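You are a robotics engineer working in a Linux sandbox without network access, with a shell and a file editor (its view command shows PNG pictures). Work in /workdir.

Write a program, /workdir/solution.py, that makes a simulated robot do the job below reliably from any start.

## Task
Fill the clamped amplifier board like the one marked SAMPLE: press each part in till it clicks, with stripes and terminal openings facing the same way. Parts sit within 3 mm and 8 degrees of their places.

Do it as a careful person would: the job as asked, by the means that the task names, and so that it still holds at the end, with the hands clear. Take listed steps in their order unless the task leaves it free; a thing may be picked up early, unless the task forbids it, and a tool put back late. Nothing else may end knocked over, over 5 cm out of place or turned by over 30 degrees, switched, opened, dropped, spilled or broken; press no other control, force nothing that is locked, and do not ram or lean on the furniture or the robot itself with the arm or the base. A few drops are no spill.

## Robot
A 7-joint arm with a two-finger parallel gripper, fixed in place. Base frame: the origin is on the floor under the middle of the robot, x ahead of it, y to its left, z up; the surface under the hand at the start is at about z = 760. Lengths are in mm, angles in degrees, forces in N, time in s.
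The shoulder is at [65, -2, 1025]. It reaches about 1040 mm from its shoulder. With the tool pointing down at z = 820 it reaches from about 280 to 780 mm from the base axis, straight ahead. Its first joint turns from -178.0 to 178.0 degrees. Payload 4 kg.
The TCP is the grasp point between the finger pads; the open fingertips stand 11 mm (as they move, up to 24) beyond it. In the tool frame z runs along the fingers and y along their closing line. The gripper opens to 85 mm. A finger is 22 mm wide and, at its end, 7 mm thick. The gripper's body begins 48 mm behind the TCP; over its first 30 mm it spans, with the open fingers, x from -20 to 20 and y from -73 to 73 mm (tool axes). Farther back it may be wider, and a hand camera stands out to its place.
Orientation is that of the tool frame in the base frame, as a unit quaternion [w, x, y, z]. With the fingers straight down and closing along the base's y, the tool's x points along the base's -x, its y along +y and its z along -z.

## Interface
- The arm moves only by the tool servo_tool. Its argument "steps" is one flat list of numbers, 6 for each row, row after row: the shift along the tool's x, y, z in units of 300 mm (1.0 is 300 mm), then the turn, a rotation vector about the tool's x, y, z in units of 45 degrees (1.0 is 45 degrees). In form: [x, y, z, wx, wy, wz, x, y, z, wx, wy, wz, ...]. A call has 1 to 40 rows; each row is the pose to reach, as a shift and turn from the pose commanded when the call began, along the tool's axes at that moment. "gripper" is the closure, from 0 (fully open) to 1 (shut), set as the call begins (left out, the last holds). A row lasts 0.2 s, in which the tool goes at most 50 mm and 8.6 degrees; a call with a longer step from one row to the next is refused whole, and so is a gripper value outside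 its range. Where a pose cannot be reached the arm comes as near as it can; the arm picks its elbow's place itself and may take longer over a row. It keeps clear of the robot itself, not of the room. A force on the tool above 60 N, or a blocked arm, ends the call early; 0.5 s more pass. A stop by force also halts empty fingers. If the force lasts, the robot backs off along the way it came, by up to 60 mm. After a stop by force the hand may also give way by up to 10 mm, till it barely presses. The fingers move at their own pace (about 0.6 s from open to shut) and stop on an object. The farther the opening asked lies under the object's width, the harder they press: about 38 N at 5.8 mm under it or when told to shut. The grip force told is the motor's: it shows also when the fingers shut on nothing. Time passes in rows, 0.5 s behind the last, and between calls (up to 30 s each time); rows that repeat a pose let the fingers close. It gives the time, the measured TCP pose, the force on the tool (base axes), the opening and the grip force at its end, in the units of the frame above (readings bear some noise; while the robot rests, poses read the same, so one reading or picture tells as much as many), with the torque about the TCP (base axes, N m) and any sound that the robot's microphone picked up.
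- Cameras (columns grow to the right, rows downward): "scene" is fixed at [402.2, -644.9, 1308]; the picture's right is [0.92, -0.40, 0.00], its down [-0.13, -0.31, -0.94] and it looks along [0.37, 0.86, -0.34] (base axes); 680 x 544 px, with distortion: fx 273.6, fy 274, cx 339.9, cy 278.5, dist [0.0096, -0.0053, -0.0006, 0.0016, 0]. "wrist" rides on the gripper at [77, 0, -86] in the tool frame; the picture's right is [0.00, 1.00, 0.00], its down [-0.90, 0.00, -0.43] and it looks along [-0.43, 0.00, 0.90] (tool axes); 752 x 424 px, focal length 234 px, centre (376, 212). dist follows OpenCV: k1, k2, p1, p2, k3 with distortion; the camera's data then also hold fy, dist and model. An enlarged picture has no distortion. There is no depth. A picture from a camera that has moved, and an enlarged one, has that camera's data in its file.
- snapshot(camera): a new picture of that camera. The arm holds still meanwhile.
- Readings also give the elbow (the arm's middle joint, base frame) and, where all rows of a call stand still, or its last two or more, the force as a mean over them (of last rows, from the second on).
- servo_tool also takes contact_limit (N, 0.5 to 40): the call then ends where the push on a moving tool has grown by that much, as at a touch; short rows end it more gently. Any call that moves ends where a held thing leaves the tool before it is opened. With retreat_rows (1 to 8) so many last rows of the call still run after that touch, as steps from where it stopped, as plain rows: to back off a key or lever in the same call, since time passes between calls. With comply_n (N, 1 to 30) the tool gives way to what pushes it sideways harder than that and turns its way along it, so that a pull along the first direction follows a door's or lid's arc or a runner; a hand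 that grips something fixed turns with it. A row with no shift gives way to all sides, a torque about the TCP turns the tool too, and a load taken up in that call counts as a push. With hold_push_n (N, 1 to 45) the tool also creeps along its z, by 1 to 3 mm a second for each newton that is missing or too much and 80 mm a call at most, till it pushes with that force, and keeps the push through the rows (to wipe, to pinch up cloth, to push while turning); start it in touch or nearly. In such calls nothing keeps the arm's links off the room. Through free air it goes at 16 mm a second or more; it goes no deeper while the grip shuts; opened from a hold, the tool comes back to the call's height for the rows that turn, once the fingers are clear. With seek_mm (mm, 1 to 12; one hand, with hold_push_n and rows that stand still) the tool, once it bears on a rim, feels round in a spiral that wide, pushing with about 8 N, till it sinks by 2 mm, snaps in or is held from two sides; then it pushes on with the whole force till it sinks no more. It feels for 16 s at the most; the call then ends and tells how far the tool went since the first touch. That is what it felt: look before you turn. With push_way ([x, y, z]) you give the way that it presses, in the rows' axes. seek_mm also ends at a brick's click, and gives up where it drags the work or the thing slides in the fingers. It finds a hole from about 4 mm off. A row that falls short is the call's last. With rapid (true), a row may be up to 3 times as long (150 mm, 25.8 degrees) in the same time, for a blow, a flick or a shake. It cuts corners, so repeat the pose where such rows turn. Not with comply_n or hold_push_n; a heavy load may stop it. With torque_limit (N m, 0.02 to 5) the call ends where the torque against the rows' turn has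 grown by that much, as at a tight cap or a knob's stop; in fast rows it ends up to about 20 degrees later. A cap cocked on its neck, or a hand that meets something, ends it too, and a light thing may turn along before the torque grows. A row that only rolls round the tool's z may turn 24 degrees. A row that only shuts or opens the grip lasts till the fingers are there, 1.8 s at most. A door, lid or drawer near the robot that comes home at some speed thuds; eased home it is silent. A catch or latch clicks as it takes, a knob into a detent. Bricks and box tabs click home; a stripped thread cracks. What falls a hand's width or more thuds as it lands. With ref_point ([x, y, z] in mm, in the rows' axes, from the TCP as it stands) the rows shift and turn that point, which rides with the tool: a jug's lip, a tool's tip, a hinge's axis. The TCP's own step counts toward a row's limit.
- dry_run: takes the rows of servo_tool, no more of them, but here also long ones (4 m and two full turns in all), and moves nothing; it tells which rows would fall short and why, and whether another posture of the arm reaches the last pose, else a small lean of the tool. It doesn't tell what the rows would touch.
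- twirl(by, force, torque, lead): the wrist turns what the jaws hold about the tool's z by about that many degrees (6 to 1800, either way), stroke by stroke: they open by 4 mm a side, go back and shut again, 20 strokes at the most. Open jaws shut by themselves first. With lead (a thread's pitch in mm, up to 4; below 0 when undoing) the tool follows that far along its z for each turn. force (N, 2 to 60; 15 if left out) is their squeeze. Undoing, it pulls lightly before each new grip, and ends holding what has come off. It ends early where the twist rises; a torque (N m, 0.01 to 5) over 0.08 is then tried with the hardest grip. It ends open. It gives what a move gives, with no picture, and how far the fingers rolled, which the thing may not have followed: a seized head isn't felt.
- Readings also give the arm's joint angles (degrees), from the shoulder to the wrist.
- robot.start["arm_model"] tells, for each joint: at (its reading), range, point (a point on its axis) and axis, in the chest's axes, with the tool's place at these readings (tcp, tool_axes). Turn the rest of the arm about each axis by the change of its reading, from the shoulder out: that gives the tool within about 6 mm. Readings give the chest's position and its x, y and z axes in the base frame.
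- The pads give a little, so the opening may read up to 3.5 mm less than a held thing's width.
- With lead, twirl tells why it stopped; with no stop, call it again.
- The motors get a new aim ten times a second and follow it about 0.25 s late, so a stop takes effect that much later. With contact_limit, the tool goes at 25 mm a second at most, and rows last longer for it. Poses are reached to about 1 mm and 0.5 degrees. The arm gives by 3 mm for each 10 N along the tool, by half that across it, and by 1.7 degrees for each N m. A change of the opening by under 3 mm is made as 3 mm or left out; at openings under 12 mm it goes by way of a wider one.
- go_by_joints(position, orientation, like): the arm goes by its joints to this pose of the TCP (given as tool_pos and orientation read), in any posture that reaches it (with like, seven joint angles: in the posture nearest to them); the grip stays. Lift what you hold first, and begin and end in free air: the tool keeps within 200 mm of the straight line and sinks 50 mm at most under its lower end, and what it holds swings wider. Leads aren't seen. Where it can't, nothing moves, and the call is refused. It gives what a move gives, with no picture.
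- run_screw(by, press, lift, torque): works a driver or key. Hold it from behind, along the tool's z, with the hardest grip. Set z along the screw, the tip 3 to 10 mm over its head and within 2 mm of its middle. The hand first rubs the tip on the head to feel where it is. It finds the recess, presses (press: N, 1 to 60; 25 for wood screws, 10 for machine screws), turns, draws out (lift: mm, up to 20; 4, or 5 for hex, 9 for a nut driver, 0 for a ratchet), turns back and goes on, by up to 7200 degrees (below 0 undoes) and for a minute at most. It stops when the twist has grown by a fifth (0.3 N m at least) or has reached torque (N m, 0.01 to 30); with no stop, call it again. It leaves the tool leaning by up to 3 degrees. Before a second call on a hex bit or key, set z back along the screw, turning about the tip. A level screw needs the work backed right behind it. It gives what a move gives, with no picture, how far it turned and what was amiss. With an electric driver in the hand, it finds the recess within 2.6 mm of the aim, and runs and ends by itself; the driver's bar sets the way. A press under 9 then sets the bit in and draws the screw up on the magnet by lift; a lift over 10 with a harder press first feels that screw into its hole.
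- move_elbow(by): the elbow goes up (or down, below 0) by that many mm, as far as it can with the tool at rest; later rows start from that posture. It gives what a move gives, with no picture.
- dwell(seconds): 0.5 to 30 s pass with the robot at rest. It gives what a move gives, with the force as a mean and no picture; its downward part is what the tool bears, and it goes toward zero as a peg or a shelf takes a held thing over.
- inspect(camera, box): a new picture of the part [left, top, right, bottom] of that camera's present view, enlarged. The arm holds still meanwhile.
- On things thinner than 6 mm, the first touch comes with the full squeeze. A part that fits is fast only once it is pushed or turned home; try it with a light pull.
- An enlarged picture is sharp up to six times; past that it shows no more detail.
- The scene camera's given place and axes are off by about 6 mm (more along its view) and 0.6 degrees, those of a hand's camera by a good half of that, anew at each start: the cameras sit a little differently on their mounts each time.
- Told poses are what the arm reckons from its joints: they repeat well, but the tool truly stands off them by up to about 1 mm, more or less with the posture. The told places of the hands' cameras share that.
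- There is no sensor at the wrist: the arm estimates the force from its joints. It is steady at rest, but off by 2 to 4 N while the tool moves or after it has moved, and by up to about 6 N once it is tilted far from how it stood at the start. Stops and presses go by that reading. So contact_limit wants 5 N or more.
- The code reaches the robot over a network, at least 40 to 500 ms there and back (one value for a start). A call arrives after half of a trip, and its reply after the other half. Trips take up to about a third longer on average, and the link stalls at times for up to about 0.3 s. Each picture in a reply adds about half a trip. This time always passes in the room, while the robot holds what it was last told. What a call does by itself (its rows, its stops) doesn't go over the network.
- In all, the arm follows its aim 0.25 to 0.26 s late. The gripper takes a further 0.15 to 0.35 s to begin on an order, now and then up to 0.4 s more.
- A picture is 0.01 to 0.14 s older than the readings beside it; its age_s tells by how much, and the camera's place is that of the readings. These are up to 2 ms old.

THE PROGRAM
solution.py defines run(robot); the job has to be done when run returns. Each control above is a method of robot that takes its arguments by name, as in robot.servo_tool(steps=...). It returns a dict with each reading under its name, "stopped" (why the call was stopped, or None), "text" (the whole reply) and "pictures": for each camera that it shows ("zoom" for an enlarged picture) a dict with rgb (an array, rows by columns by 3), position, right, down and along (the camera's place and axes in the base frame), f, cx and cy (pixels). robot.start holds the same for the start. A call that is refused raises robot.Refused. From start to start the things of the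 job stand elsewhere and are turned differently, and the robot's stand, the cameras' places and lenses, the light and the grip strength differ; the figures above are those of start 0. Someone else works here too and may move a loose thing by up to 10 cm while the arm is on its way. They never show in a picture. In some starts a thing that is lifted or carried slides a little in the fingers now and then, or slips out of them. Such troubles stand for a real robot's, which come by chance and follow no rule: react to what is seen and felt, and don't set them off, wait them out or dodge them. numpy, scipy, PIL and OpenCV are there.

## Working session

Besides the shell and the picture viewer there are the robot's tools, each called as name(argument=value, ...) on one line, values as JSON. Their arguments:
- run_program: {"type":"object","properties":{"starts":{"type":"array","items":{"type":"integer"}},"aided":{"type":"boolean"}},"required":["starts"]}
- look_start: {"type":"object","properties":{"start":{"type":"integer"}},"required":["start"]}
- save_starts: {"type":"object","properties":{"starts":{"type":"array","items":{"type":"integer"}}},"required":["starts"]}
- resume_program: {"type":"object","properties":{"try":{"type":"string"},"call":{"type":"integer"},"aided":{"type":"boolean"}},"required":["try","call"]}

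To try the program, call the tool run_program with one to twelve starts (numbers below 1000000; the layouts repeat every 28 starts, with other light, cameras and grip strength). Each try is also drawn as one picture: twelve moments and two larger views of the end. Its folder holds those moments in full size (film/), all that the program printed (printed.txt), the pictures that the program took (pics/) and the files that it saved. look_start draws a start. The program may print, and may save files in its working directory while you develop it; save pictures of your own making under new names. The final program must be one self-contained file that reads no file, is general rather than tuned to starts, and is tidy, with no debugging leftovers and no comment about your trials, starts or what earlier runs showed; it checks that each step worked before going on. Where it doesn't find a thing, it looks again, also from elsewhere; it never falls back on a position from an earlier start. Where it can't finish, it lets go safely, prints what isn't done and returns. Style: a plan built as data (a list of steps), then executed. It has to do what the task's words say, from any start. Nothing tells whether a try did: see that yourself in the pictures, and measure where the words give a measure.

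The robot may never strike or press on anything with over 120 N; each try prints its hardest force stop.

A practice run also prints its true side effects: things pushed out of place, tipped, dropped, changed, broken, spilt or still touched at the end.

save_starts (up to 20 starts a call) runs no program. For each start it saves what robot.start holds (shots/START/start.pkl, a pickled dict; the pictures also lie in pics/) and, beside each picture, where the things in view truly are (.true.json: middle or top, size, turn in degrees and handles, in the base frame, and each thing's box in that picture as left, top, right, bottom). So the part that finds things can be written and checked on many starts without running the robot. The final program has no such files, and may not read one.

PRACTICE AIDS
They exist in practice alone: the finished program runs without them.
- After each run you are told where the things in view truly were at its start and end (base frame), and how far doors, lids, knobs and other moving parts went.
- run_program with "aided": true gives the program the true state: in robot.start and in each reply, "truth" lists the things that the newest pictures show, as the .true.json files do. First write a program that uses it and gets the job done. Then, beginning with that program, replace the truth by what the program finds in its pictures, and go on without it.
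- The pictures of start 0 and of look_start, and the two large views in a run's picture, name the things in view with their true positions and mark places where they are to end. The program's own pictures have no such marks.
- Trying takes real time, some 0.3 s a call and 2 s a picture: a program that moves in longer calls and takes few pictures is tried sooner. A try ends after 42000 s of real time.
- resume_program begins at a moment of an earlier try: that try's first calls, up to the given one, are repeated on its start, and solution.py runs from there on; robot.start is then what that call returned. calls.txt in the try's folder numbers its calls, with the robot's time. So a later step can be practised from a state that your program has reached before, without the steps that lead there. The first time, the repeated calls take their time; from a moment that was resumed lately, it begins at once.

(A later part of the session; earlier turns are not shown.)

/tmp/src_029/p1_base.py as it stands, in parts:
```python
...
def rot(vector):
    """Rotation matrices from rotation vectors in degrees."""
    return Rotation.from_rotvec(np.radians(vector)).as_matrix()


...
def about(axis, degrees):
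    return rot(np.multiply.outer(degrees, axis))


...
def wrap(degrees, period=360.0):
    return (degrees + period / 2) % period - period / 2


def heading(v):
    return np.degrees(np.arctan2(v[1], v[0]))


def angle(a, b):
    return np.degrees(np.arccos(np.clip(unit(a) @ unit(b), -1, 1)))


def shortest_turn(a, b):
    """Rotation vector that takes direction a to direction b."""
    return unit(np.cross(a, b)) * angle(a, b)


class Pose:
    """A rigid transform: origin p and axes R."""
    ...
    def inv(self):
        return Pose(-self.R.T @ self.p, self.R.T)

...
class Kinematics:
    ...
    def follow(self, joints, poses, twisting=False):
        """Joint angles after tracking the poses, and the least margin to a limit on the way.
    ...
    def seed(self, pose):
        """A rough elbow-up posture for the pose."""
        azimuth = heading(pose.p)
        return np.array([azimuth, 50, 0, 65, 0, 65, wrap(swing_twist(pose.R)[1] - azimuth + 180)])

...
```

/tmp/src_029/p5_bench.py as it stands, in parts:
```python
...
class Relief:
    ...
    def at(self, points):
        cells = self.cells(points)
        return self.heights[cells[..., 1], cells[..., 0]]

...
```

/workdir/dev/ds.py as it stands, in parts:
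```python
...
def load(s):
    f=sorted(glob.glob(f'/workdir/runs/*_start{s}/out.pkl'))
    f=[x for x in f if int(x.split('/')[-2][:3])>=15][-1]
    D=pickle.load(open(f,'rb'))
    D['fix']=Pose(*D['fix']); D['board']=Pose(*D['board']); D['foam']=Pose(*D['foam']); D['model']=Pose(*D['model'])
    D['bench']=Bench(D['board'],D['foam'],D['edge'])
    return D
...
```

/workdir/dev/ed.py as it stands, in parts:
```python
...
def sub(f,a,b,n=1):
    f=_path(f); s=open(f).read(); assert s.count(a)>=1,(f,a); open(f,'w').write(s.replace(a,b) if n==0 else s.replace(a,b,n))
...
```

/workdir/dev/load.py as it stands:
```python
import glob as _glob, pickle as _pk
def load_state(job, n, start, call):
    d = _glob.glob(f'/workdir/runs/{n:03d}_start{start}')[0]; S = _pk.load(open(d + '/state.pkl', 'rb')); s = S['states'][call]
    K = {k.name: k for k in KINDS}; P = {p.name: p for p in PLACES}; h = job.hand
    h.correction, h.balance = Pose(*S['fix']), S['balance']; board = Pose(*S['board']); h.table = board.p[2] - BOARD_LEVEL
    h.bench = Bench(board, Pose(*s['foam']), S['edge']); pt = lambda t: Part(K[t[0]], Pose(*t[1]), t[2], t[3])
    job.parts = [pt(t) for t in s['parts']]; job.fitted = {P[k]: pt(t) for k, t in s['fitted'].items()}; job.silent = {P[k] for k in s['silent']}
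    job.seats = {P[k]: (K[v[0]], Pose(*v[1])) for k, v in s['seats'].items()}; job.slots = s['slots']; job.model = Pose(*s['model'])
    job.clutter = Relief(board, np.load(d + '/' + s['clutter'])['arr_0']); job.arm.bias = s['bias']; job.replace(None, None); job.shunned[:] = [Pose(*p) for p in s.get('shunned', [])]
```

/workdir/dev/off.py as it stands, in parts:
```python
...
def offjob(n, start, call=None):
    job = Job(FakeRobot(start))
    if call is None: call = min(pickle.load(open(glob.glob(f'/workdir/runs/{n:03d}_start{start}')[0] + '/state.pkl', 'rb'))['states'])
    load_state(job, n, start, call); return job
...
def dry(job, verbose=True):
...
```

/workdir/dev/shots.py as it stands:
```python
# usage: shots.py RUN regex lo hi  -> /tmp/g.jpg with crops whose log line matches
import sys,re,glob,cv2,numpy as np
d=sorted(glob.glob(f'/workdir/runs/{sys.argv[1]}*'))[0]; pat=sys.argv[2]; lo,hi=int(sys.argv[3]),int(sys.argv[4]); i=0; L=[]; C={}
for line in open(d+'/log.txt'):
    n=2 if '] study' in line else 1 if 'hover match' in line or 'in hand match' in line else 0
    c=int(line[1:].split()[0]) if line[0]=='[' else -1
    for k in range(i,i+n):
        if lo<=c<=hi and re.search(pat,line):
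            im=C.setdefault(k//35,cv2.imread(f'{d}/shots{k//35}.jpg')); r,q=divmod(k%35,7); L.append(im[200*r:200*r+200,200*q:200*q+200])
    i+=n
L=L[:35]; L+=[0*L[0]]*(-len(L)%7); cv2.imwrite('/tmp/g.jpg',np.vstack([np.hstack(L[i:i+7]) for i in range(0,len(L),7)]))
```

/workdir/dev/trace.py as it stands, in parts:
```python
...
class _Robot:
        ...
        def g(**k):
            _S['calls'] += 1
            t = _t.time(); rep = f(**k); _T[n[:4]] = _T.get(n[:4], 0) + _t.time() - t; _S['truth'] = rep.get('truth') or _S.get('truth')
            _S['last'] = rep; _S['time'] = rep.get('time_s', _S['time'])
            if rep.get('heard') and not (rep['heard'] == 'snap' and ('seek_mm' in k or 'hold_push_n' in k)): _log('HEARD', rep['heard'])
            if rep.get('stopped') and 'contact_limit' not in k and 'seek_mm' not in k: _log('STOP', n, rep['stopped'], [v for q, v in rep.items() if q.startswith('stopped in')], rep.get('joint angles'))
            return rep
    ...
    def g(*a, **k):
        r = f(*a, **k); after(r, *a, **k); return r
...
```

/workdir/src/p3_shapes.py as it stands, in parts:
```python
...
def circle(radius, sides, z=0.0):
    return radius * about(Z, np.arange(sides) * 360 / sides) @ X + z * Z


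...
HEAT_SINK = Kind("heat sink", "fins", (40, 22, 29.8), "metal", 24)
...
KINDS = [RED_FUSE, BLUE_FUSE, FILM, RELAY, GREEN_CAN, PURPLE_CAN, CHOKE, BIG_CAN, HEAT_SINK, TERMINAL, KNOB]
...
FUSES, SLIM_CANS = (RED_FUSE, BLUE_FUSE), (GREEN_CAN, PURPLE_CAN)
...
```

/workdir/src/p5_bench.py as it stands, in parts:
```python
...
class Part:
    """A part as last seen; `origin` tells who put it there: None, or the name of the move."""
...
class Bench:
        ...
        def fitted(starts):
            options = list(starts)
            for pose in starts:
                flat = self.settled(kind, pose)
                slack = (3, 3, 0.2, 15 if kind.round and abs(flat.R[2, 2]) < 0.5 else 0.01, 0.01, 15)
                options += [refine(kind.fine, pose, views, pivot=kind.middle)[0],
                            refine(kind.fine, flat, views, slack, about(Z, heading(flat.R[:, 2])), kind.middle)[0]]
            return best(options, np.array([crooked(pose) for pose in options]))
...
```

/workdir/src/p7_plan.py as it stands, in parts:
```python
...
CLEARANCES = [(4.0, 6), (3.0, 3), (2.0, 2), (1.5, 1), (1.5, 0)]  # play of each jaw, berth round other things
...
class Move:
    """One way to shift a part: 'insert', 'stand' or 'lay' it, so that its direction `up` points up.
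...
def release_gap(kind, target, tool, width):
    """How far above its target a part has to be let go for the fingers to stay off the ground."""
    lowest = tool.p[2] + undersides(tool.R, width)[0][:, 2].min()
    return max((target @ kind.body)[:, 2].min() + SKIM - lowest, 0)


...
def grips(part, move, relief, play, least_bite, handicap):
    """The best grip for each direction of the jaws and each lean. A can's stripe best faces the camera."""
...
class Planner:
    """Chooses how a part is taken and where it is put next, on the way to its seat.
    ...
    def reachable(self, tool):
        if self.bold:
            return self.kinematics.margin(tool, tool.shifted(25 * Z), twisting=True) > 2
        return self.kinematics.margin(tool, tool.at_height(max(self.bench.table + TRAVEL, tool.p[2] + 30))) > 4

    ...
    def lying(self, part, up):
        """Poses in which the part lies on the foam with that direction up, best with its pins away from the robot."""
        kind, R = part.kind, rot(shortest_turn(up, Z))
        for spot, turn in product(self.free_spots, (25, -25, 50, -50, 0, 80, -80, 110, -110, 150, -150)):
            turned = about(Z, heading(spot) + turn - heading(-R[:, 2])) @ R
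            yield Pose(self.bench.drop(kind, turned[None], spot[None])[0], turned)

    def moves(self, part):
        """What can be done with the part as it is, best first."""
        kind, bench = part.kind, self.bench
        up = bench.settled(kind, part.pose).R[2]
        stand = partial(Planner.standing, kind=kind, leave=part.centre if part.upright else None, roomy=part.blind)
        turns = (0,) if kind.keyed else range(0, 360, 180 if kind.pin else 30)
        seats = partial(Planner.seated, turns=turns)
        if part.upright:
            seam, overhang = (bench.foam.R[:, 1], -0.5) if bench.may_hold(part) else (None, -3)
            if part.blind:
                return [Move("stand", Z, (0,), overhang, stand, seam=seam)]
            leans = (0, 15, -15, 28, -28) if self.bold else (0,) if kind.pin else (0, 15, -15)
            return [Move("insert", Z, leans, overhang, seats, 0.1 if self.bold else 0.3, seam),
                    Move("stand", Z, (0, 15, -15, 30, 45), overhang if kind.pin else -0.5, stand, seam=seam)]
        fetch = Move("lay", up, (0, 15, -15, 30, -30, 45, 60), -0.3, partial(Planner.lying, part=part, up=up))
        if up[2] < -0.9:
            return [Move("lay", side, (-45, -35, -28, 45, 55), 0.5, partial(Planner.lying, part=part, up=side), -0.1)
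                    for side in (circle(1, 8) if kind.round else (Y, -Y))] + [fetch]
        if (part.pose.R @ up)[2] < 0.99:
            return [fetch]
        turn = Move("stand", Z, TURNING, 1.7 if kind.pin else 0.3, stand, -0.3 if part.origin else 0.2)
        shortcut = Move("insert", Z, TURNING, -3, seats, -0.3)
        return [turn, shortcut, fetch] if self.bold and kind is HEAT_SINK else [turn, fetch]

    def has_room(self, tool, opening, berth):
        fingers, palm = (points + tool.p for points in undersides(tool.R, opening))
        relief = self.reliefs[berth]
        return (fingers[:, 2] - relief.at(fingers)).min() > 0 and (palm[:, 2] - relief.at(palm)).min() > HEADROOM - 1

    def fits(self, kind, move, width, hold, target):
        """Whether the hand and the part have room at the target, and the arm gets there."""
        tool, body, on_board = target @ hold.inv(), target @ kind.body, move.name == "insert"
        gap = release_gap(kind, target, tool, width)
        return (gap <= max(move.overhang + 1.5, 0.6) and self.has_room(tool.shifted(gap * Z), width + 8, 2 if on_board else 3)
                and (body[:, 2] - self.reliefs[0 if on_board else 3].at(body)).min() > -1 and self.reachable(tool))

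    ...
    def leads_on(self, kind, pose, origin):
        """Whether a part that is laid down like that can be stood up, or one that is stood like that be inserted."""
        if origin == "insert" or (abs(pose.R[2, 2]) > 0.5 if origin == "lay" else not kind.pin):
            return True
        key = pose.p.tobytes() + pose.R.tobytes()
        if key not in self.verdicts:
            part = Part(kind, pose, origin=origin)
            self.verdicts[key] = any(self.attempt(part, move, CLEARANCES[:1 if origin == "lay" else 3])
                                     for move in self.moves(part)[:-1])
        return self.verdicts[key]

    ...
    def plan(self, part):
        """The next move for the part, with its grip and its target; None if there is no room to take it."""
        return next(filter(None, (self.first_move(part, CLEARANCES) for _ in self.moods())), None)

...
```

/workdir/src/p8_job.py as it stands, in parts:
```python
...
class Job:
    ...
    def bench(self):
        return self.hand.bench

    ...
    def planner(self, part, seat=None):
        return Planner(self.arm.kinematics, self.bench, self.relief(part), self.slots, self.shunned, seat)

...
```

```bash
cd /workdir && grep -n "blue fuse" runs/029_start14/log.txt | head -8 | cut -c1-170; grep -n "blue fuse" runs/029_start12/log.txt | head -12 | cut -c1-170; cat dev/why.py; cat dev/off.py; cat dev/rp.py
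```

```text
387:[872 2376s] study blue fuse at [-215.   -89.2   -8.1] tilt 180 score 0.58 moved 0.6 180 ERR [-0.9 -0.2  0.3] yaw -1 tilt 180
388:[872 2376s] TROUBLE there is no room to take the blue fuse J [ 23.  55. -46.  72.  39.  68.  64.]
391:[889 2415s] study blue fuse at [-213.3  -89.7   -8.1] tilt 180 score 0.59 moved 0.4 0 ERR [-1.2 -0.5  0.3] yaw -1 tilt 180
392:[889 2415s] TROUBLE there is no room to take the blue fuse J [ 25.  34. -41. 112.  32.  45.  20.]
464:[1312 3310s] study blue fuse at [-212.2  -89.8   -8.1] tilt 180 score 0.53 moved 0.1 179 ERR [-1.1 -0.3  0.4] yaw -0 tilt 180
465:[1312 3310s] TROUBLE there is no room to take the blue fuse or to drag it out J [ 80.  46.  41.  87. -33.  60. -57.]
468:[1339 3390s] study blue fuse at [-210.6  -85.7   -8.1] tilt 180 score 0.57 moved 0.4 0 ERR [-1.1 -0.7  0.4] yaw -0 tilt 180
469:[1339 3390s] TROUBLE there is no room to take the blue fuse or to drag it out J [ 62.  39.  19.  91. -15.  52.  25.]
449:[1352 3095s] study blue fuse at [-134.7  -64.   -11.5] tilt 90 score 0.84 moved 0.3 1 ERR [ 0.7 -1.  -0.4] yaw 0 tilt 90
450:[1352 3095s] PLAN lay blue fuse! lean 0 w 22.0 open 28.0 merit 0.21
456:[1367 3136s] study blue fuse at [ 28.2 -46.5   2.5] tilt 90 score 0.80 moved 8.2 0 ERR [ 0.4 -0.1  0.6] yaw 1 tilt 90
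457:[1367 3136s] PLAN lay blue fuse lean 0 w 19.0 open 22.0 merit -0.16
463:[1382 3173s] study blue fuse at [-13.8  43.8   2.5] tilt 90 score 0.81 moved 1.8 0 ERR [ 0.7 -1.5  0.6] yaw -0 tilt 90
464:[1382 3173s] TROUBLE there is no room to take the blue fuse J [ 36.  50.  12.  65. -10.  66. -44.]
467:[1389 3191s] study blue fuse at [-13.6  43.9   2.5] tilt 90 score 0.78 moved 0.2 0 ERR [ 0.7 -1.5  0.6] yaw 0 tilt 90
468:[1389 3191s] PLAN lay blue fuse! lean 0 w 18.0 open 21.0 merit -0.08
474:[1404 3229s] study blue fuse at [-11.4  36.4   2.5] tilt 90 score 0.70 moved 7.2 180 ERR [ 1.1 -2.1  0.6] yaw 0 tilt 90
510:[1566 3528s] study blue fuse at [-12.3  35.1   2.4] tilt 90 score 0.74 moved 1.5 0 ERR [ 0.2 -1.6  0.5] yaw 0 tilt 90
511:[1566 3528s] PLAN lay blue fuse lean 0 w 19.0 open 27.0 merit 0.72
517:[1582 3575s] study blue fuse at [-12.3  -2.5   2.5] tilt 90 score 0.76 moved 1.5 1 ERR [-0.4  0.3  0.6] yaw 0 tilt 90
# why.py RUN START CALL NAME -> grips + relief picture /tmp/h.png
exec(open('/workdir/dev/off.py').read())
n,start,call=map(int,sys.argv[1:4]); S=pickle.load(open(f'/workdir/runs/{n:03d}_start{start}/state.pkl','rb'))['states']
job=offjob(n,start,max(k for k in S if k<=call)); part=job.parts[-1]; print(desc(job,part),'r',np.hypot(*part.centre[:2]).round())
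seat=[s for k,s in job.seats.values() if k is part.kind][0]; pl=job.planner(part,seat); pl.bold=True
for m in pl.moves(part):
    G=[g for rank,(play,berth) in enumerate(CLEARANCES) for g in grips(part,m,pl.reliefs[berth],play,1.2,.1*rank) if g.merit>m.least]
    print(m.name,len(G),'usable',sum(map(pl.usable,G)),sorted({(round(angle(g.tool.R[:,2],-Z)),round(wrap(heading(g.tool.R[:,2])-heading(part.centre))),round(g.width)) for g in G})[:30])
u,v=pl.reliefs[0].cells(part.centre); H=pl.reliefs[0].heights-job.bench.table; me=Relief(job.bench.board,0); me.add_part(part)
im=cv2.applyColorMap(np.clip(H*5,0,255).astype('u1'),cv2.COLORMAP_TURBO); im[me.heights>0]=255
cv2.imwrite('/tmp/h.png',cv2.resize(im[max(v-100,0):v+100,max(u-130,0):u+130][::-1],None,fx=2,fy=2,interpolation=0))
# offline job from a dumped state
import pickle, glob, os, sys, time
for f in sorted(glob.glob('/workdir/src/p*.py')): exec(compile(open(f).read(), f, 'exec'))
exec(open('/workdir/dev/load.py').read())
np.set_printoptions(suppress=True, linewidth=200, precision=1)
class FakeRobot:
    class Refused(Exception): pass
    def __init__(s, start): s.start = pickle.load(open(f'/workdir/shots/{start % 28}/start.pkl', 'rb'))
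def offjob(n, start, call=None):
    job = Job(FakeRobot(start))
    if call is None: call = min(pickle.load(open(glob.glob(f'/workdir/runs/{n:03d}_start{start}')[0] + '/state.pkl', 'rb'))['states'])
    load_state(job, n, start, call); return job
def desc(job, p): return f"{p.kind.name} {(job.bench.foam.inv() @ p.centre).round()} tilt {angle(p.pose.R[:, 2], Z):.0f}"
def dry(job, verbose=True):
    fails = []
    for rnd in range(3):
        fails = []
        for place in job.order():
            kind, seat = job.seats[place]; line = ''
            cands = [p for p in job.parts if p.kind is kind]
            if not cands: fails.append(f'{kind.name} missing'); continue
            line = desc(job, min(cands, key=job.awkwardness)) + ':'; t0 = time.time()
            try:
                for _ in range(7):
                    part = min((p for p in job.parts if p.kind is kind), key=job.awkwardness); job.setbacks.append(part.centre)
                    pl = job.planner(part, seat); plan = pl.plan(part)
                    if not plan:
                        if rnd == 0: raise Trouble('no room')
                        tool, shift, moved = pl.dragging(part); line += f' drag({angle(tool.R[:, 2], -Z):.0f},{job.bench.foam.R.T @ shift})'; job.replace(part, moved); continue
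                    move, grip, target = plan; job.setbacks.pop(); line += '!' * pl.bold
                    line += f' {move.name}{"*" * job.bench.may_hold(part)}({angle(grip.tool.R[:, 2], -Z):.0f},{grip.merit:.2f})'
                    moved = Part(kind, target, origin=move.name)
                    if move.name == 'insert': job.fitted[place] = moved; job.replace(part, None); job.planner(moved).pressing(moved); break
                    job.replace(part, moved)
                else: raise Trouble('loop')
            except Trouble as e: line += f' FAIL {e}'; fails.append(line)
            if verbose: print(rnd, place.name, line, f'{time.time() - t0:.0f}s', flush=True)
        if not fails: break
    return fails
exec(open('/workdir/dev/ds.py').read())
for f in sorted(glob.glob('/workdir/src/p[6-8]*.py')): exec(compile(open(f).read(),f,'exec'))
class Run:
    def __init__(s,n,start=None):
        s.dir=sorted(glob.glob(f'/workdir/runs/{n:03d}_start{start if start is not None else "*"}'))[0]; s.start=int(s.dir.split('start')[-1])
        s.S=pickle.load(open(s.dir+'/state.pkl','rb')); s.files=sorted(glob.glob(s.dir+'/pics/*_zoom.png'),key=lambda f:int(os.path.basename(f).split('_')[0]))
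        s.calls=[p['call'] for p in s.S['pics']]; s.board=Pose(*s.S['board']); s.files=s.files[-len(s.calls):]
        s.kin=Kinematics(pickle.load(open(f'/workdir/shots/{s.start%28}/start.pkl','rb')))
    def bench(s,call): return Bench(s.board,Pose(*s.S['pics'][s.calls.index(call)]['foam']),s.S['edge'])
    def view(s,call):
        i=s.calls.index(call); e=s.S['pics'][i]; pic=json.load(open(s.files[i][:-3]+'json')); pic['rgb']=cv2.imread(s.files[i])[...,::-1].copy()
        v=View(pic,Pose(*s.S['fix']),s.S['balance']); b=s.bench(call); v.target=e['target']
        return v.furnish(b.blocks+b.pots+hand_boxes(v.tool,e['opening']),e['target'])
    def before(s,call,n): return [s.view(c) for c in [c for c in s.calls if c<=call][-n:]]
def ov(view,kind,pose,size=330):
    img = np.clip(view.rgb[..., ::-1], 0, 255).astype('u1').copy()
    e = kind.fine.edges; way = unit(pose.inv() @ view.pose.p - e[:, :3]); sh, _ = edge_sight(e, lambda c: (way * c).sum(1))
    for u, v in view.project(pose @ e[sh, :3]): cv2.circle(img, (int(u), int(v)), 1, (0, 255, 0), -1)
    c = pose @ kind.middle; u, v = view.project(c); h = (kind.size.max()*.5+9) * view.scale(c)
    return cv2.warpAffine(img, np.array([[size / 2 / h, 0, size / 2 - u * size / 2 / h], [0, size / 2 / h, size / 2 - v * size / 2 / h]]), (size, size))
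```

```bash
cd /workdir && cat src/p5_bench.py
```

```text
# ---------------------------------------------------------------- the bench and the parts on it

BOARD_LEVEL, FOAM_LEVEL, PLATE_LEVEL = 21.6, 13.0, 5.0
BOARD_SIZE, FOAM_SIZE = (210.0, 140.0), (237.0, 174.0)
SURE, LIKELY = 0.62, 0.3


class Relief:
    """Heights of things on a 1 mm grid that lies along the board's axes."""

    CORNER, SIZE = np.array([-480, -400]), np.array([1240, 860])

    def __init__(self, frame, heights):
        self.frame, self.heights = frame, np.full(self.SIZE[::-1], heights, np.float32)

    def copy(self):
        return Relief(self.frame, self.heights)

    def cells(self, points):
        flat = (points[..., :2] - self.frame.p[:2]) @ self.frame.R[:2, :2] - self.CORNER
        return np.clip(np.round(flat).astype(int), 0, self.SIZE - 1)

    def at(self, points):
        cells = self.cells(points)
        return self.heights[cells[..., 1], cells[..., 0]]

    def add_block(self, block):
        cover = np.zeros(self.heights.shape, np.uint8)
        cv2.fillConvexPoly(cover, cv2.convexHull(self.cells(block.corners()).astype(np.int32)), 1)
        np.maximum(self.heights, block.top(), out=self.heights, where=cover > 0)

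    def add_points(self, points):
        for shift in rectangle(0.8, 0.8):
            cells = self.cells(points + shift)
            np.maximum.at(self.heights, (cells[:, 1], cells[:, 0]), points[:, 2])

    def add_part(self, part):
        self.add_points(part.pose @ part.kind.points)

    def grown(self, radius):
        """With all things wider by that many mm, or narrower."""
        return Relief(self.frame, (cv2.dilate if radius > 0 else cv2.erode)(self.heights, disc(abs(radius))))


class Part:
    """A part as last seen; `origin` tells who put it there: None, or the name of the move."""

    def __init__(self, kind, pose, score=1.0, origin=None):
        self.kind, self.score, self.origin = kind, score, origin
        self.put(pose)

    def put(self, pose):
        self.pose, self.centre, self.box = pose, pose @ self.kind.middle, Box(pose, self.kind.low, self.kind.high)
        self.upright = pose.R[2, 2] > 0.9

    @property
    def blind(self):
        """Whether nothing tells which way its pins stand."""
        return self.kind is CHOKE and self.upright and self.origin != "stand"

    def overlaps(self, other):
        return min(self.box.distance(other.centre), other.box.distance(self.centre)) < 1.5


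class Bench:
    """What is known of the furniture round the board."""

    def __init__(self, board, foam, edge):
        self.board, self.table = board, board.p[2] - BOARD_LEVEL
        self.base = board.at_height(self.table)
        self.foam = foam.at_height(self.table + FOAM_LEVEL)
        self.edge = edge
        half = np.array(FOAM_SIZE) / 2
        self.blocks = [Box(self.base, [-700, edge, -30], [900, 600, 0], "table"),
                       Box(self.foam, [*-half, -FOAM_LEVEL], [*half, 0], "foam"),
                       Box(self.base, [-118, -95, 0], [118, 73, PLATE_LEVEL], "dark"),
                       Box(self.base, [-113, -50, 0], [113, 50, BOARD_LEVEL - 0.3], "dark"),
                       Box(self.base, [-100, -65, 0], [100, 65, BOARD_LEVEL - 0.3], "dark"),
                       Box(board, [-105, -70, -1.6], [105, 70, 0], "red")]
        self.relief = Relief(board, self.table)
        for block in self.blocks[1:]:
            self.relief.add_block(block)
        self.support = self.relief.grown(-2)
        self.pots = [Box(board @ Pose([x, y, 0]), [-r, -r, 0], [r, r, top], "metal")
                     for x, y in ((56, -40), (88, -40)) for r, top in ((7, 9), (3, 20.5))]

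    def on_foam(self, point, rim=0):
        return (np.abs((self.foam.inv() @ point)[:2]) < np.divide(FOAM_SIZE, 2) + rim).all()

    def on_board(self, point):
        return (np.abs((self.board.inv() @ point)[:2]) < np.divide(BOARD_SIZE, 2)).all()

    def may_hold(self, part):
        """Whether the part's pins may be wedged in the foam."""
        pinned = part.kind.pin > 0 and part.pose.R[2, 2] > 0.6 and not part.origin
        return bool(pinned) and any(self.on_foam(tip, 3) for tip in part.pose @ part.kind.tips)

    def drop(self, kind, R, centres):
        """Origins of a part that is let down onto the furniture with these axes over these points."""
        hull = (kind.cloud - kind.middle) @ np.swapaxes(R, 1, 2) + centres[:, None]
        ground = self.support.at(hull)
        gaps, sunk = ground - hull[..., 2], (R[:, 2, 2] > 0.9) & (ground.max(1) > self.table + 10)
        gaps[:, kind.cloud[:, 2] < 0] -= 99 * sunk[:, None]
        return centres + gaps.max(1)[:, None] * Z - R @ kind.middle

    def spots(self, kind, views, low, high):
        """Places between two corners of the board's frame where the part's main paint shows, best first."""
        points = self.base @ (np.stack(np.meshgrid(*map(np.arange, low, high, (2, 2))), -1) @ np.eye(2, 3))
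        points[..., 2] = self.support.at(points) + kind.depth * 0.65
        votes = count = 0
        for view in views:
            shown = view.shows(points)
            votes += shown * sample(view.patches(kind.paint, 0.25 * kind.depth), view.project(points))
            count += shown
        votes = votes / (count + 0.5)
        votes -= 0.8 * blur(votes, 0.3 * kind.width) * (kind is HEAT_SINK)
        peaks = (votes == ndimage.maximum_filter(votes, int(kind.depth / 2) | 3)) & (votes > 0.08)
        return points[peaks][np.argsort(-votes[peaks])][:30]

    def guesses(self, kind, spot, views):
        """Scores, axes and origins of the likeliest ways in which the part may rest near a spot."""
        rests = kind.rests()
        if self.support.at(spot + circle(kind.width / 2, 8)).max() < self.table + 10 and kind.pin:
            rests = rests[rests[:, 2, 2] < 0.9]
        R = (about(Z, np.arange(0, 360, 20))[:, None] @ rests).reshape(-1, 3, 3)
        shifts = np.vstack([circle(0.2 * kind.width, 4), np.zeros(3)])
        R, centres = R.repeat(len(shifts), 0), np.tile(spot + shifts, (len(R), 1))
        p = self.drop(kind, R, centres)
        scores = rate(kind.rough, R, p, views)[0]
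        chosen = []
        for index in np.argsort(-scores)[:150]:
            if all(np.trace(R[index].T @ R[other]) < 2.2 for other in chosen) and len(chosen) < 6:
                chosen.append(index)
        return scores[chosen], R[chosen], p[chosen]

    def climb(self, kind, R, p, views, count=60):
        """Improves several poses at once by random steps; returns the best part."""
        rng = np.random.default_rng(0)
        for size in (1.0, 0.8, 0.6, 0.45, 0.3, 0.2):
            noise = rng.normal(size=(len(R), count, 6)) * size
            noise[:, :count // 2, 2:4] = noise[:, 0] = 0
            leaning = rot((noise[..., 2:5] * [16, 16, 12]).reshape(-1, 3))
            rolled = about(Z, noise[..., 5].ravel() * 25 * kind.round)
            axes = leaning @ R.repeat(count, 0) @ rolled
            centres = (p + R @ kind.middle).repeat(count, 0) + noise[..., :2].reshape(-1, 2) @ np.eye(2, 3) * 3
            origins = self.drop(kind, axes, centres)
            scores = rate(kind.rough, axes, origins, views, size < 0.5)[0].reshape(len(R), count)
            best = scores.argmax(1) + count * np.arange(len(R))
            best = best[np.argsort(-scores.max(1))][:6 if size > 0.7 else 3]
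            R, p = axes[best], origins[best]
        return self.polish(kind, [Pose(*pair) for pair in zip(p, R)], views)

    def settled(self, kind, pose):
        """The nearest pose in which the part rests flat."""
        R = kind.squared(pose.R, Z)
        return Pose(self.drop(kind, R[None], (pose @ kind.middle)[None])[0], R)

    def polish(self, kind, poses, views, loose=False):
        """Fits the poses and their look-alikes to the edges; returns the best as a part.

        On level ground a part rests flat, unless it leans on something or its pins may be wedged.
        """
        def crooked(pose):
            flat = self.settled(kind, pose)
            askew = angle_between(pose, flat) + max(abs(pose.p[2] - flat.p[2]) - 0.8, 0)
            free = askew < 16 and (loose or pose.R[2, 2] < 0.9) if kind.pin else askew < 30
            return ramp(askew, 0.5, 2) * (0.4 if free and np.ptp(self.relief.at(pose @ kind.hull)) < 1 else 0.06)

        def best(options, doubt):
            R, p = np.array([pose.R for pose in options]), np.array([pose.p for pose in options])
            evidence, match = rate(kind.fine, R, p, views, True)
            afloat = np.abs(self.drop(kind, R, p + R @ kind.middle) - p)[:, 2] - 0.6 * kind.pin * (R[:, 2, 2] > 0.9)
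            doubt = doubt + 0.3 * ramp(afloat, 2, 5) + 0.04 * (R[:, 2, 2] < -0.7)
            index = (evidence - doubt * np.abs(evidence)).argmax()
            return options[index], match[index] - doubt[index]

        def fitted(starts):
            options = list(starts)
            for pose in starts:
                flat = self.settled(kind, pose)
                slack = (3, 3, 0.2, 15 if kind.round and abs(flat.R[2, 2]) < 0.5 else 0.01, 0.01, 15)
                options += [refine(kind.fine, pose, views, pivot=kind.middle)[0],
                            refine(kind.fine, flat, views, slack, about(Z, heading(flat.R[:, 2])), kind.middle)[0]]
            return best(options, np.array([crooked(pose) for pose in options]))
        pose, _ = fitted(poses)
        twin, _ = best([pose @ twin for twin in kind.twins], 0.0)
        pose, score = fitted([twin])
        return Part(kind, pose, score - self.doubt(kind, pose, views))

    def doubt(self, kind, pose, views):
        """What speaks against a find: it looks like something else, is a piece of it, or stands where pins cannot."""
        def apart(gap):
            return self.relief.at(pose @ kind.middle + circle(kind.width / 2 + gap, 24)).max() < self.table + 1
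        on_pins = kind.pin > 0 and pose.R[2, 2] > 0.85 and apart(5)
        return (0.25 * oversize(kind, pose, views) + 0.3 * sleeved(kind, pose, views)
                + 0.3 * (apart(25) and enclosed(kind, pose, views)) + 0.5 * on_pins)

    def find(self, wanted, views, low, high, known=()):
        """All that looks like one of the wanted kinds between two corners of the board's frame, best first."""
        found = []
        for kind in (kind for kind in KINDS if kind in wanted):
            leads, mine, count = [], [], wanted.count(kind)
            for spot in self.spots(kind, views, low, high):
                near = nearest(views, spot)
                if len(near) > 1 and all(part.box.distance(spot) > 1 for part in [*known, *found] if part.score > SURE):
                    leads.append((near, *self.guesses(kind, spot, near)))
            leads.sort(key=lambda lead: -lead[1][0])
            for near, scores, R, p in leads:
                sure = [part for part in mine if part.score > SURE]
                if len(sure) >= count and scores[0] < 0.85 * leads[count - 1][1][0]:
                    break
                if not any(map(Part(kind, Pose(p[0], R[0])).overlaps, sure)):
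                    part = self.climb(kind, R, p, near)
                    if not any(part.overlaps(other) and other.score > part.score for other in mine):
                        mine = [other for other in mine if not part.overlaps(other)] + [part]
            found += mine
        return sorted((part for part in found if part.score > LIKELY), key=lambda part: -part.score)


def nearest(views, spot):
    """The pictures that show a spot largest."""
    return sorted((view for view in views if view.shows(spot, 15)), key=lambda view: -view.scale(spot))[:5]
```

```bash
cd /workdir && python dev/why.py 29 14 889 && python dev/shots.py 029_start14 "blue fuse" 860 900 && python -c "
import cv2,numpy as np
a=cv2.imread('/tmp/h.png'); b=cv2.imread('/tmp/g.jpg')[:200,:800]
b=np.vstack([b[:,:400],b[:,400:800]])
cv2.imwrite('/tmp/g.jpg',np.hstack([a,b]))"
```

```text
blue fuse [-213.  -90.   -7.] tilt 180 r 548.0
lay 0 usable 0 []
lay 0 usable 0 []
lay 509 usable 496 [(0, -117, 19), (0, -51, 8), (0, -51, 11), (0, -51, 12), (0, -51, 15), (0, -51, 17), (0, -51, 18), (0, -51, 19), (0, -27, 5), (15, -171, 18), (15, -156, 15), (15, -117, 5), (15, -81, 15), (15, -66, 17), (15, -51, 19), (15, -36, 19), (15, -27, 19), (15, -6, 19), (15, 9, 18), (15, 24, 15), (15, 39, 12), (15, 54, 8), (15, 63, 5), (15, 99, 15), (15, 114, 17), (15, 129, 19), (15, 144, 19), (15, 153, 19), (15, 174, 19), (30, -171, 18)]
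```

View /tmp/g.jpg

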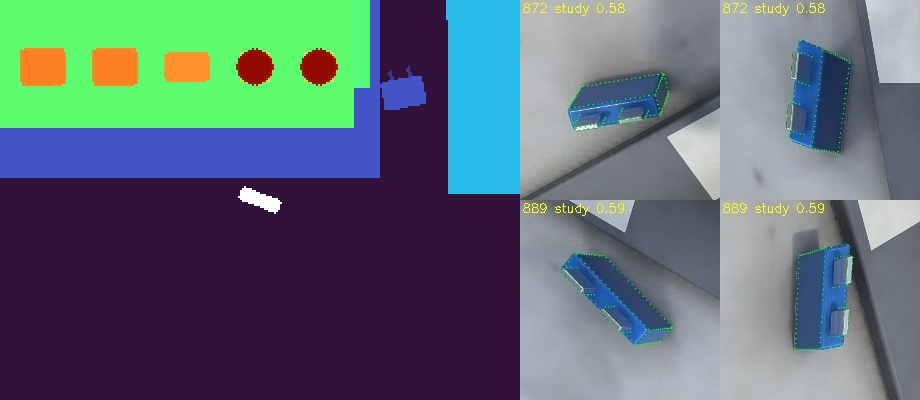

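```bash
cd /workdir && cat > /tmp/w2.py <<'E'
exec(open('/workdir/dev/why.py').read().split('u,v=')[0])
m=pl.moves(part)[-1]
G=[g for rank,(play,berth) in enumerate(CLEARANCES) for g in grips(part,m,pl.reliefs[berth],play,1.2,.1*rank) if g.merit>m.least]
G.sort(key=lambda g:-g.merit)
print(len(pl.free_spots), m.up)
g=G[0]; hold=g.tool.inv()@part.pose
for i,t in enumerate(m.targets(pl)):
    tool=t@hold.inv(); body=t@part.kind.body
    if i<5: print(t.p,t.R.round(2).tolist(), release_gap(part.kind,t,tool,g.width), pl.has_room(tool,g.width+8,3),(body[:,2]-pl.reliefs[3].at(body)).min(), pl.reachable(tool))
E
python /tmp/w2.py 29 14 889; grep -n "def shortest_turn" -A8 src/p1_base.py
```

```text
blue fuse [-213.  -90.   -7.] tilt 180 r 548.0
lay 0 usable 0 []
lay 0 usable 0 []
lay 509 usable 496 [(0, -117, 19), (0, -51, 8), (0, -51, 11), (0, -51, 12), (0, -51, 15), (0, -51, 17), (0, -51, 18), (0, -51, 19), (0, -27, 5), (15, -171, 18), (15, -156, 15), (15, -117, 5), (15, -81, 15), (15, -66, 17), (15, -51, 19), (15, -36, 19), (15, -27, 19), (15, -6, 19), (15, 9, 18), (15, 24, 15), (15, 39, 12), (15, 54, 8), (15, 63, 5), (15, 99, 15), (15, 114, 17), (15, 129, 19), (15, 144, 19), (15, 153, 19), (15, 174, 19), (30, -171, 18)]
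8 [-0.  0. -1.]
[551.4 348.5 773.4] [[0.47, 0.88, -0.0], [-0.88, 0.47, -0.01], [-0.0, 0.01, 1.0]] 34.76306029613875 False 0.0 False
[551.4 348.5 773.4] [[-0.37, 0.93, -0.01], [-0.93, -0.37, -0.0], [-0.0, 0.01, 1.0]] 34.76306029613875 False 0.0 False
[551.3 348.5 773.4] [[0.8, 0.6, -0.0], [-0.6, 0.8, -0.01], [-0.0, 0.01, 1.0]] 34.76306029613875 False 0.0 False
[551.4 348.5 773.4] [[-0.73, 0.69, -0.01], [-0.69, -0.73, 0.0], [-0.0, 0.01, 1.0]] 34.76306029613886 False 0.0 False
[551.4 348.5 773.4] [[0.06, 1.0, -0.01], [-1.0, 0.06, -0.0], [-0.0, 0.01, 1.0]] 34.76306029613875 False 0.0 False
51:def shortest_turn(a, b):
52-    """Rotation vector that takes direction a to direction b."""
53-    return unit(np.cross(a, b)) * angle(a, b)
54-
55-
56-class Pose:
57-    """A rigid transform: origin p and axes R."""
58-
59-    def __init__(self, p=(0, 0, 0), R=np.eye(3)):
```

```bash
cd /workdir && cat dev/ed.py | head -20; python - <<'E'
exec(open('/workdir/dev/ed.py').read())
sub('p7',"kind, R = part.kind, rot(shortest_turn(up, Z))","kind, R = part.kind, about(X, 180) if up[2] < -0.9 else rot(shortest_turn(up, Z))")
E
cat > /tmp/w3.py <<'E'
exec(open('/workdir/dev/off.py').read())
n,start,call=map(int,sys.argv[1:4]); S=pickle.load(open(f'/workdir/runs/{n:03d}_start{start}/state.pkl','rb'))['states']
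job=offjob(n,start,max(k for k in S if k<=call)); dry(job)
E
python /tmp/w3.py 29 14 889; python /tmp/w3.py 29 12 1382
```

```text
import glob as _g
def _path(f): return '/workdir/'+f if '/' in f else _g.glob(f'/workdir/src/{f}_*.py')[0]
def sub(f,a,b,n=1):
    f=_path(f); s=open(f).read(); assert s.count(a)>=1,(f,a); open(f,'w').write(s.replace(a,b) if n==0 else s.replace(a,b,n))
def cut(f,a,b,new):
    f=_path(f); s=open(f).read(); i=s.index(a); j=s.index(b,i) if b else len(s); open(f,'w').write(s[:i]+new+s[j:])
0 F2 blue fuse [-213.  -90.   -7.] tilt 180: lay(0,0.60) lay(0,0.90) lay(0,0.90) lay(0,0.90) lay(0,0.90) lay(0,0.90) lay(0,0.90) FAIL loop 22s
0 F1 red fuse [-141.  -37.  -11.] tilt 90:! lay(0,0.12) lay(0,0.73) stand(64,-0.00) insert(0,0.74) 12s
0 C6 purple capacitor [-41. -58.  12.] tilt 0: insert*(0,0.95) 3s
1 F2 blue fuse [-12.  -0.   6.] tilt 180: lay(0,0.90) lay(0,0.90) lay(0,0.90) lay(0,0.90) lay(0,0.90) lay(0,0.90) lay(0,0.90) FAIL loop 18s
2 F2 blue fuse [-12.  -0.   6.] tilt 180: lay(0,0.90) lay(0,0.90) lay(0,0.90) lay(0,0.90) lay(0,0.90) lay(0,0.90) lay(0,0.90) FAIL loop 20s
0 K1 relay [-12.  -4.   9.] tilt 90: stand(60,0.37) insert(0,0.82) 1s
0 F2 blue fuse [-14.  44.   3.] tilt 90:! stand(64,0.07) insert(0,0.74) 14s
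0 K2 relay [-231. -112.   -5.] tilt 90: lay(0,0.92) stand(64,0.35) insert(0,0.82) 5s
0 C4 green capacitor [  49. -118.   -7.] tilt 90: lay(0,0.87) stand(64,0.40) insert(0,0.87) 12s
0 HS1 heat sink [74. 61. 15.] tilt 0: insert*(0,0.67) 1s
```

```bash
cd /workdir && python - <<'E'
exec(open('/workdir/dev/ed.py').read())
sub('p7','''            return [Move("lay", side, (-45, -35, -28, 45, 55), 0.5, partial(Planner.lying, part=part, up=side), -0.1)
                    for side in (circle(1, 8) if kind.round else (Y, -Y))] + [fetch]''','''            return [Move("lay", side, (-45, -35, -28, 45, 55), drop, partial(Planner.lying, part=part, up=side), least)
                    for drop, least in ((0.5, 0.1), (4, -0.1)) for side in (circle(1, 8) if kind.round else (Y, -Y))] + [fetch]''')
E
cat > /tmp/w4.py <<'E'
exec(open('/workdir/dev/off.py').read())
import copy
for kind in KINDS:
  for where,yaw in (([-12,0,0],20),([-180,-110,0],70),([60,-110,0],0)):
    job=offjob(29,14,889); job.parts=[]; b=job.bench
    place=[p for p,(k,s) in job.seats.items() if k is kind][0]
    job.fitted={p:v for p,v in job.fitted.items() if p is not place}
    job.seats={p:v for p,v in job.seats.items() if p is place or p in job.fitted}
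    R=b.foam.R@about(Z,yaw)@about(X,180)
    job.parts=[Part(kind,Pose(b.drop(kind,R[None],(b.foam@np.array(where,float))[None])[0],R))]
    dry(job)
E
timeout 550 python /tmp/w4.py
```

```text
0 F1 red fuse [-12.  -0.   6.] tilt 180: lay(28,0.03) stand(60,-0.06) insert(0,0.74) 3s
0 F1 red fuse [-180. -110.   -7.] tilt 180: lay(28,0.03) stand(60,-0.06) insert(0,0.74) 3s
0 F1 red fuse [  60. -110.   -7.] tilt 180: lay(0,0.90) lay(0,0.90) lay(0,0.90) lay(0,0.90) lay(0,0.90) lay(0,0.90) lay(0,0.90) FAIL loop 23s
1 F1 red fuse [-12.  -0.   6.] tilt 180: lay(0,0.90) lay(0,0.90) lay(0,0.90) lay(0,0.90) lay(0,0.90) lay(0,0.90) lay(0,0.90) FAIL loop 24s
2 F1 red fuse [-12.  -0.   6.] tilt 180: lay(0,0.90) lay(0,0.90) lay(0,0.90) lay(0,0.90) lay(0,0.90) lay(0,0.90) lay(0,0.90) FAIL loop 25s
0 F2 blue fuse [-12.  -0.   6.] tilt 180: lay(28,0.03) stand(60,-0.06) insert(0,0.74) 3s
0 F2 blue fuse [-180. -110.   -7.] tilt 180: lay(28,0.03) stand(60,-0.06) insert(0,0.74) 3s
0 F2 blue fuse [  60. -110.   -7.] tilt 180: lay(0,0.90) lay(0,0.90) lay(0,0.90) lay(0,0.90) lay(0,0.90) lay(0,0.90) lay(0,0.90) FAIL loop 24s
1 F2 blue fuse [-12.  -0.   6.] tilt 180: lay(0,0.90) lay(0,0.90) lay(0,0.90) lay(0,0.90) lay(0,0.90) lay(0,0.90) lay(0,0.90) FAIL loop 25s
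2 F2 blue fuse [-12.  -0.   6.] tilt 180: lay(0,0.90) lay(0,0.90) lay(0,0.90) lay(0,0.90) lay(0,0.90) lay(0,0.90) lay(0,0.90) FAIL loop 24s
0 C7 film capacitor [-12.  -0.   8.] tilt 180: lay(28,0.20) stand(60,0.19) insert(0,0.81) 3s
0 C7 film capacitor [-180. -110.   -5.] tilt 180: lay(28,0.20) stand(60,0.19) insert(0,0.81) 3s
0 C7 film capacitor [  60. -110.   -5.] tilt 180: lay(28,0.16) stand(60,0.19) insert(0,0.81) 3s
0 K1 relay [-12.  -0.   8.] tilt 180: lay(28,0.35) stand(60,0.34) insert(0,0.82) 3s
0 K1 relay [-180. -110.   -5.] tilt 180: lay(28,0.35) stand(60,0.34) insert(0,0.82) 3s
0 K1 relay [  60. -110.   -5.] tilt 180: lay(28,0.25) stand(60,0.35) insert(0,0.82) 3s
0 C3 green capacitor [-12.  -0.  10.] tilt 180: lay(28,0.39) stand(60,0.38) insert(0,0.87) 3s
0 C3 green capacitor [-180. -110.   -3.] tilt 180: lay(28,0.39) stand(60,0.38) insert(0,0.87) 3s
0 C3 green capacitor [  60. -110.   -2.] tilt 180: lay(28,0.14) stand(60,0.38) insert(0,0.87) 3s
0 C5 purple capacitor [-12.  -0.  10.] tilt 180: lay(28,0.39) stand(60,0.38) insert(0,0.87) 3s
0 C5 purple capacitor [-180. -110.   -3.] tilt 180: lay(28,0.39) stand(60,0.38) insert(0,0.87) 3s
0 C5 purple capacitor [  60. -110.   -2.] tilt 180: lay(28,0.14) stand(60,0.38) insert(0,0.87) 3s
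0 L1 choke [-12.  -0.   9.] tilt 180: lay(28,0.45) stand(60,0.44) insert(0,0.85) 3s
0 L1 choke [-180. -110.   -4.] tilt 180: lay(28,0.45) stand(60,0.44) insert(0,0.85) 3s
0 L1 choke [  60. -110.   -4.] tilt 180: lay(55,0.40) stand(64,0.46) insert(0,0.85) 4s
0 C1 large capacitor [-12.  -0.  18.] tilt 180: lay(28,0.54) stand(64,0.53) insert(0,0.93) 3s
0 C1 large capacitor [-180. -110.    5.] tilt 180: lay(28,0.54) stand(64,0.53) insert(0,0.93) 3s
0 C1 large capacitor [  60. -110.    5.] tilt 180: lay(55,0.41) stand(64,0.53) insert(0,0.93) 3s
0 HS1 heat sink [-12.  -0.  15.] tilt 180: lay(0,0.90) lay(0,0.90) lay(0,0.90) lay(0,0.90) lay(0,0.90) lay(0,0.90) lay(0,0.90) FAIL loop 31s
1 HS1 heat sink [-12.  -0.  15.] tilt 180: lay(0,0.90) lay(0,0.90) lay(0,0.90) lay(0,0.90) lay(0,0.90) lay(0,0.90) lay(0,0.90) FAIL loop 25s
2 HS1 heat sink [-12.  -0.  15.] tilt 180: lay(0,0.90) lay(0,0.90) lay(0,0.90) lay(0,0.90) lay(0,0.90) lay(0,0.90) lay(0,0.90) FAIL loop 27s
0 HS1 heat sink [-180. -110.    2.] tilt 180: lay(0,0.81) lay(0,0.90) lay(0,0.90) lay(0,0.90) lay(0,0.90) lay(0,0.90) lay(0,0.90) FAIL loop 44s
1 HS1 heat sink [-12.  -0.  15.] tilt 180: lay(0,0.90) lay(0,0.90) lay(0,0.90) lay(0,0.90) lay(0,0.90) lay(0,0.90) lay(0,0.90) FAIL loop 26s
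2 HS1 heat sink [-12.  -0.  15.] tilt 180: lay(0,0.90) lay(0,0.90) lay(0,0.90) lay(0,0.90) lay(0,0.90) lay(0,0.90) lay(0,0.90) FAIL loop 27s
0 HS1 heat sink [  60. -110.    2.] tilt 180: lay(0,0.90) lay(0,0.90) lay(0,0.90) lay(0,0.90) lay(0,0.90) lay(0,0.90) lay(0,0.90) FAIL loop 38s
1 HS1 heat sink [-12.  -0.  15.] tilt 180: lay(0,0.90) lay(0,0.90) lay(0,0.90) lay(0,0.90) lay(0,0.90) lay(0,0.90) lay(0,0.90) FAIL loop 29s
2 HS1 heat sink [-12.  -0.  15.] tilt 180: lay(0,0.90) lay(0,0.90) lay(0,0.90) lay(0,0.90) lay(0,0.90) lay(0,0.90) lay(0,0.90) FAIL loop 29s
0 J1 terminal block [-12.  -0.   8.] tilt 180: lay(28,0.26) stand(60,0.25) insert(0,0.81) 3s
0 J1 terminal block [-180. -110.   -5.] tilt 180: lay(28,0.26) stand(60,0.25) insert(0,0.81) 3s
0 J1 terminal block [  60. -110.   -5.] tilt 180: lay(28,0.23) stand(60,0.25) insert(0,0.81) 3s
0 VOL knob [-12.  -0.   7.] tilt 180: lay(28,0.34) stand(60,0.34) insert(0,0.82) 6s
0 VOL knob [-180. -110.   -6.] tilt 180: lay(28,0.34) stand(60,0.34) insert(0,0.82) 6s
0 VOL knob [  60. -110.   -5.] tilt 180: lay(55,0.24) stand(64,0.37) insert(0,0.82) 6s
```

```bash
cd /workdir && cat > /tmp/w5.py <<'E'
exec(open('/workdir/dev/off.py').read())
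def setup(kind,where,R):
    job=offjob(29,14,889); job.parts=[]; b=job.bench
    place=[p for p,(k,s) in job.seats.items() if k is kind][0]
    job.fitted={p:v for p,v in job.fitted.items() if p is not place}
    R=b.foam.R@R
    part=Part(kind,Pose(b.drop(kind,R[None],(b.foam@np.array(where,float))[None])[0],R)); job.parts=[part]
    return job,part,job.planner(part,job.seats[place][1])
for kind in (FUSES[0],HEAT_SINK):
  print(kind.name,kind.size)
  for yaw in range(0,180,30):
    job,part,pl=setup(kind,[-12,0,0],about(Z,yaw)@about(X,180)); out=[]
    for m in pl.moves(part)[:-1]:
        G=[g for g in grips(part,m,pl.reliefs[6],4,1.8,0) if g.merit>m.least]; U=list(filter(pl.usable,G))
        T=[any(pl.fits(kind,m,g.width,g.tool.inv()@part.pose,t) for t in m.targets(pl)) for g in U]
        out.append((len(G),len(U),sum(T)))
    print(yaw,out)
job,part,pl=setup(HEAT_SINK,[-12,0,0],about(X,90))
print([ (job.bench.foam.inv()@m).round().tolist()+[l] for m,l in job.slots if l>20], pl.plan(part)[0].name)
E
timeout 500 python /tmp/w5.py
```

```text
red fuse [19.   5.  12.6]
0 [(0, 0, 0), (0, 0, 0), (1, 0, 0), (1, 0, 0)]
30 [(0, 0, 0), (0, 0, 0), (1, 1, 1), (1, 0, 0)]
60 [(0, 0, 0), (0, 0, 0), (1, 1, 1), (1, 1, 1)]
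90 [(0, 0, 0), (0, 0, 0), (1, 1, 1), (1, 1, 1)]
120 [(0, 0, 0), (0, 0, 0), (1, 0, 0), (1, 1, 1)]
150 [(0, 0, 0), (0, 0, 0), (1, 0, 0), (1, 0, 0)]
heat sink [40.  22.  29.8]
0 [(5, 0, 0), (4, 0, 0), (5, 0, 0), (4, 0, 0)]
30 [(5, 2, 2), (4, 0, 0), (5, 2, 2), (5, 0, 0)]
60 [(5, 5, 5), (5, 4, 4), (5, 5, 5), (5, 4, 4)]
90 [(5, 5, 5), (5, 5, 5), (5, 5, 5), (5, 5, 5)]
120 [(5, 1, 1), (5, 5, 5), (5, 1, 1), (5, 5, 5)]
150 [(5, 0, 0), (5, 0, 0), (5, 0, 0), (5, 0, 0)]
[[76.0, 62.0, 1.0, np.float64(27.5)]] stand
```

```bash
cd /workdir && cat > /tmp/w6.py <<'E'
exec(open('/tmp/w5.py').read().split('for kind in')[0])
job,part,pl=setup(HEAT_SINK,[-12,0,0],about(X,180))
print(part.centre, heading(part.centre), heading(job.bench.foam.R[:,0]), len(job.shunned))
for m in pl.moves(part)[:2]:
    for g in grips(part,m,pl.reliefs[6],4,1.8,0):
        k=pl.kinematics; j,mg=k.follow(k.seed(g.tool),[g.tool]); print(m.up,round(angle(g.tool.R[:,2],-Z)),round(wrap(heading(g.tool.R[:,2])-heading(part.centre))),'camup',g.tool.R[2,0].round(2),j.round(),round(mg),g.merit.round(2))
E
python /tmp/w6.py
```

```text
[551.3 348.5 788.3] 32.29560239111731 -44.49073848843008 1
[0. 1. 0.] 45 13 camup 0.71 [ 13.  48. -23. 120.  -0. -28.  24.] -34 0.41
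[0. 1. 0.] 55 13 camup 0.82 [  8.  56. -26. 125.   6. -48.  25.] -54 0.41
[0. 1. 0.] 45 13 camup -0.71 [  13.   48.  -23.  120.   -0.  -28. -156.] -34 0.41
[0. 1. 0.] 35 13 camup -0.57 [  20.   44.  -15.  112.   -4.   -8. -158.] -14 0.43
[0. 1. 0.] 28 13 camup -0.47 [  25.   43.  -10.  105.   -4.    5. -161.] -6 0.45Traceback (most recent call last):
  File "/tmp/w6.py", line 6, in <module>
    k=pl.kinematics; j,mg=k.follow(k.seed(g.tool),[g.tool]); print(m.up,round(angle(g.tool.R[:,2],-Z)),round(wrap(heading(g.tool.R[:,2])-heading(part.centre))),'camup',g.tool.R[2,0].round(2),j.round(),round(mg),g.merit.round(2))
                                                                                                                                                                                                         ~~~~~^^^^
OverflowError: cannot convert float infinity to integer
```

```bash
cd /workdir && python - <<'E'
exec(open('/workdir/dev/ed.py').read())
sub('p7','(abs(pose.R[2, 2]) > 0.5 if origin == "lay" else not kind.pin)','(pose.R[2, 2] > 0.5 if origin == "lay" else not kind.pin)')
sub('p7','"""Whether a part that is laid down like that can be stood up, or one that is stood like that be inserted."""','"""Whether a part that is laid down like that can be turned, or one that is stood like that be inserted."""')
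E
sed -i 's/^for kind in KINDS:/for kind in (FUSES[0],HEAT_SINK,KINDS[-1],RELAY):/' /tmp/w4.py; timeout 550 python /tmp/w4.py
```

```text
0 F1 red fuse [-12.  -0.   6.] tilt 180: lay(28,0.03) stand(60,-0.06) insert(0,0.74) 2s
0 F1 red fuse [-180. -110.   -7.] tilt 180: lay(28,0.03) stand(60,-0.06) insert(0,0.74) 2s
0 F1 red fuse [  60. -110.   -7.] tilt 180: lay(0,0.90) lay(28,0.03) stand(60,-0.06) insert(0,0.74) 6s
0 HS1 heat sink [-12.  -0.  15.] tilt 180:! lay(28,0.45)! stand(60,0.42) insert(0,0.64) 50s
0 HS1 heat sink [-180. -110.    2.] tilt 180:! lay(28,0.41)! stand(60,0.42) insert(0,0.64) 40s
0 HS1 heat sink [  60. -110.    2.] tilt 180:! lay(28,0.45)! stand(60,0.42) insert(0,0.64) 41s
0 VOL knob [-12.  -0.   7.] tilt 180: lay(28,0.34) stand(60,0.34) insert(0,0.82) 5s
0 VOL knob [-180. -110.   -6.] tilt 180: lay(28,0.34) stand(60,0.34) insert(0,0.82) 5s
0 VOL knob [  60. -110.   -5.] tilt 180: lay(55,0.24) stand(64,0.37) insert(0,0.82) 5s
0 K1 relay [-12.  -0.   8.] tilt 180: lay(28,0.35) stand(60,0.34) insert(0,0.82) 2s
0 K1 relay [-180. -110.   -5.] tilt 180: lay(28,0.35) stand(60,0.34) insert(0,0.82) 2s
0 K1 relay [  60. -110.   -5.] tilt 180: lay(28,0.25) stand(60,0.35) insert(0,0.82) 3s
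```

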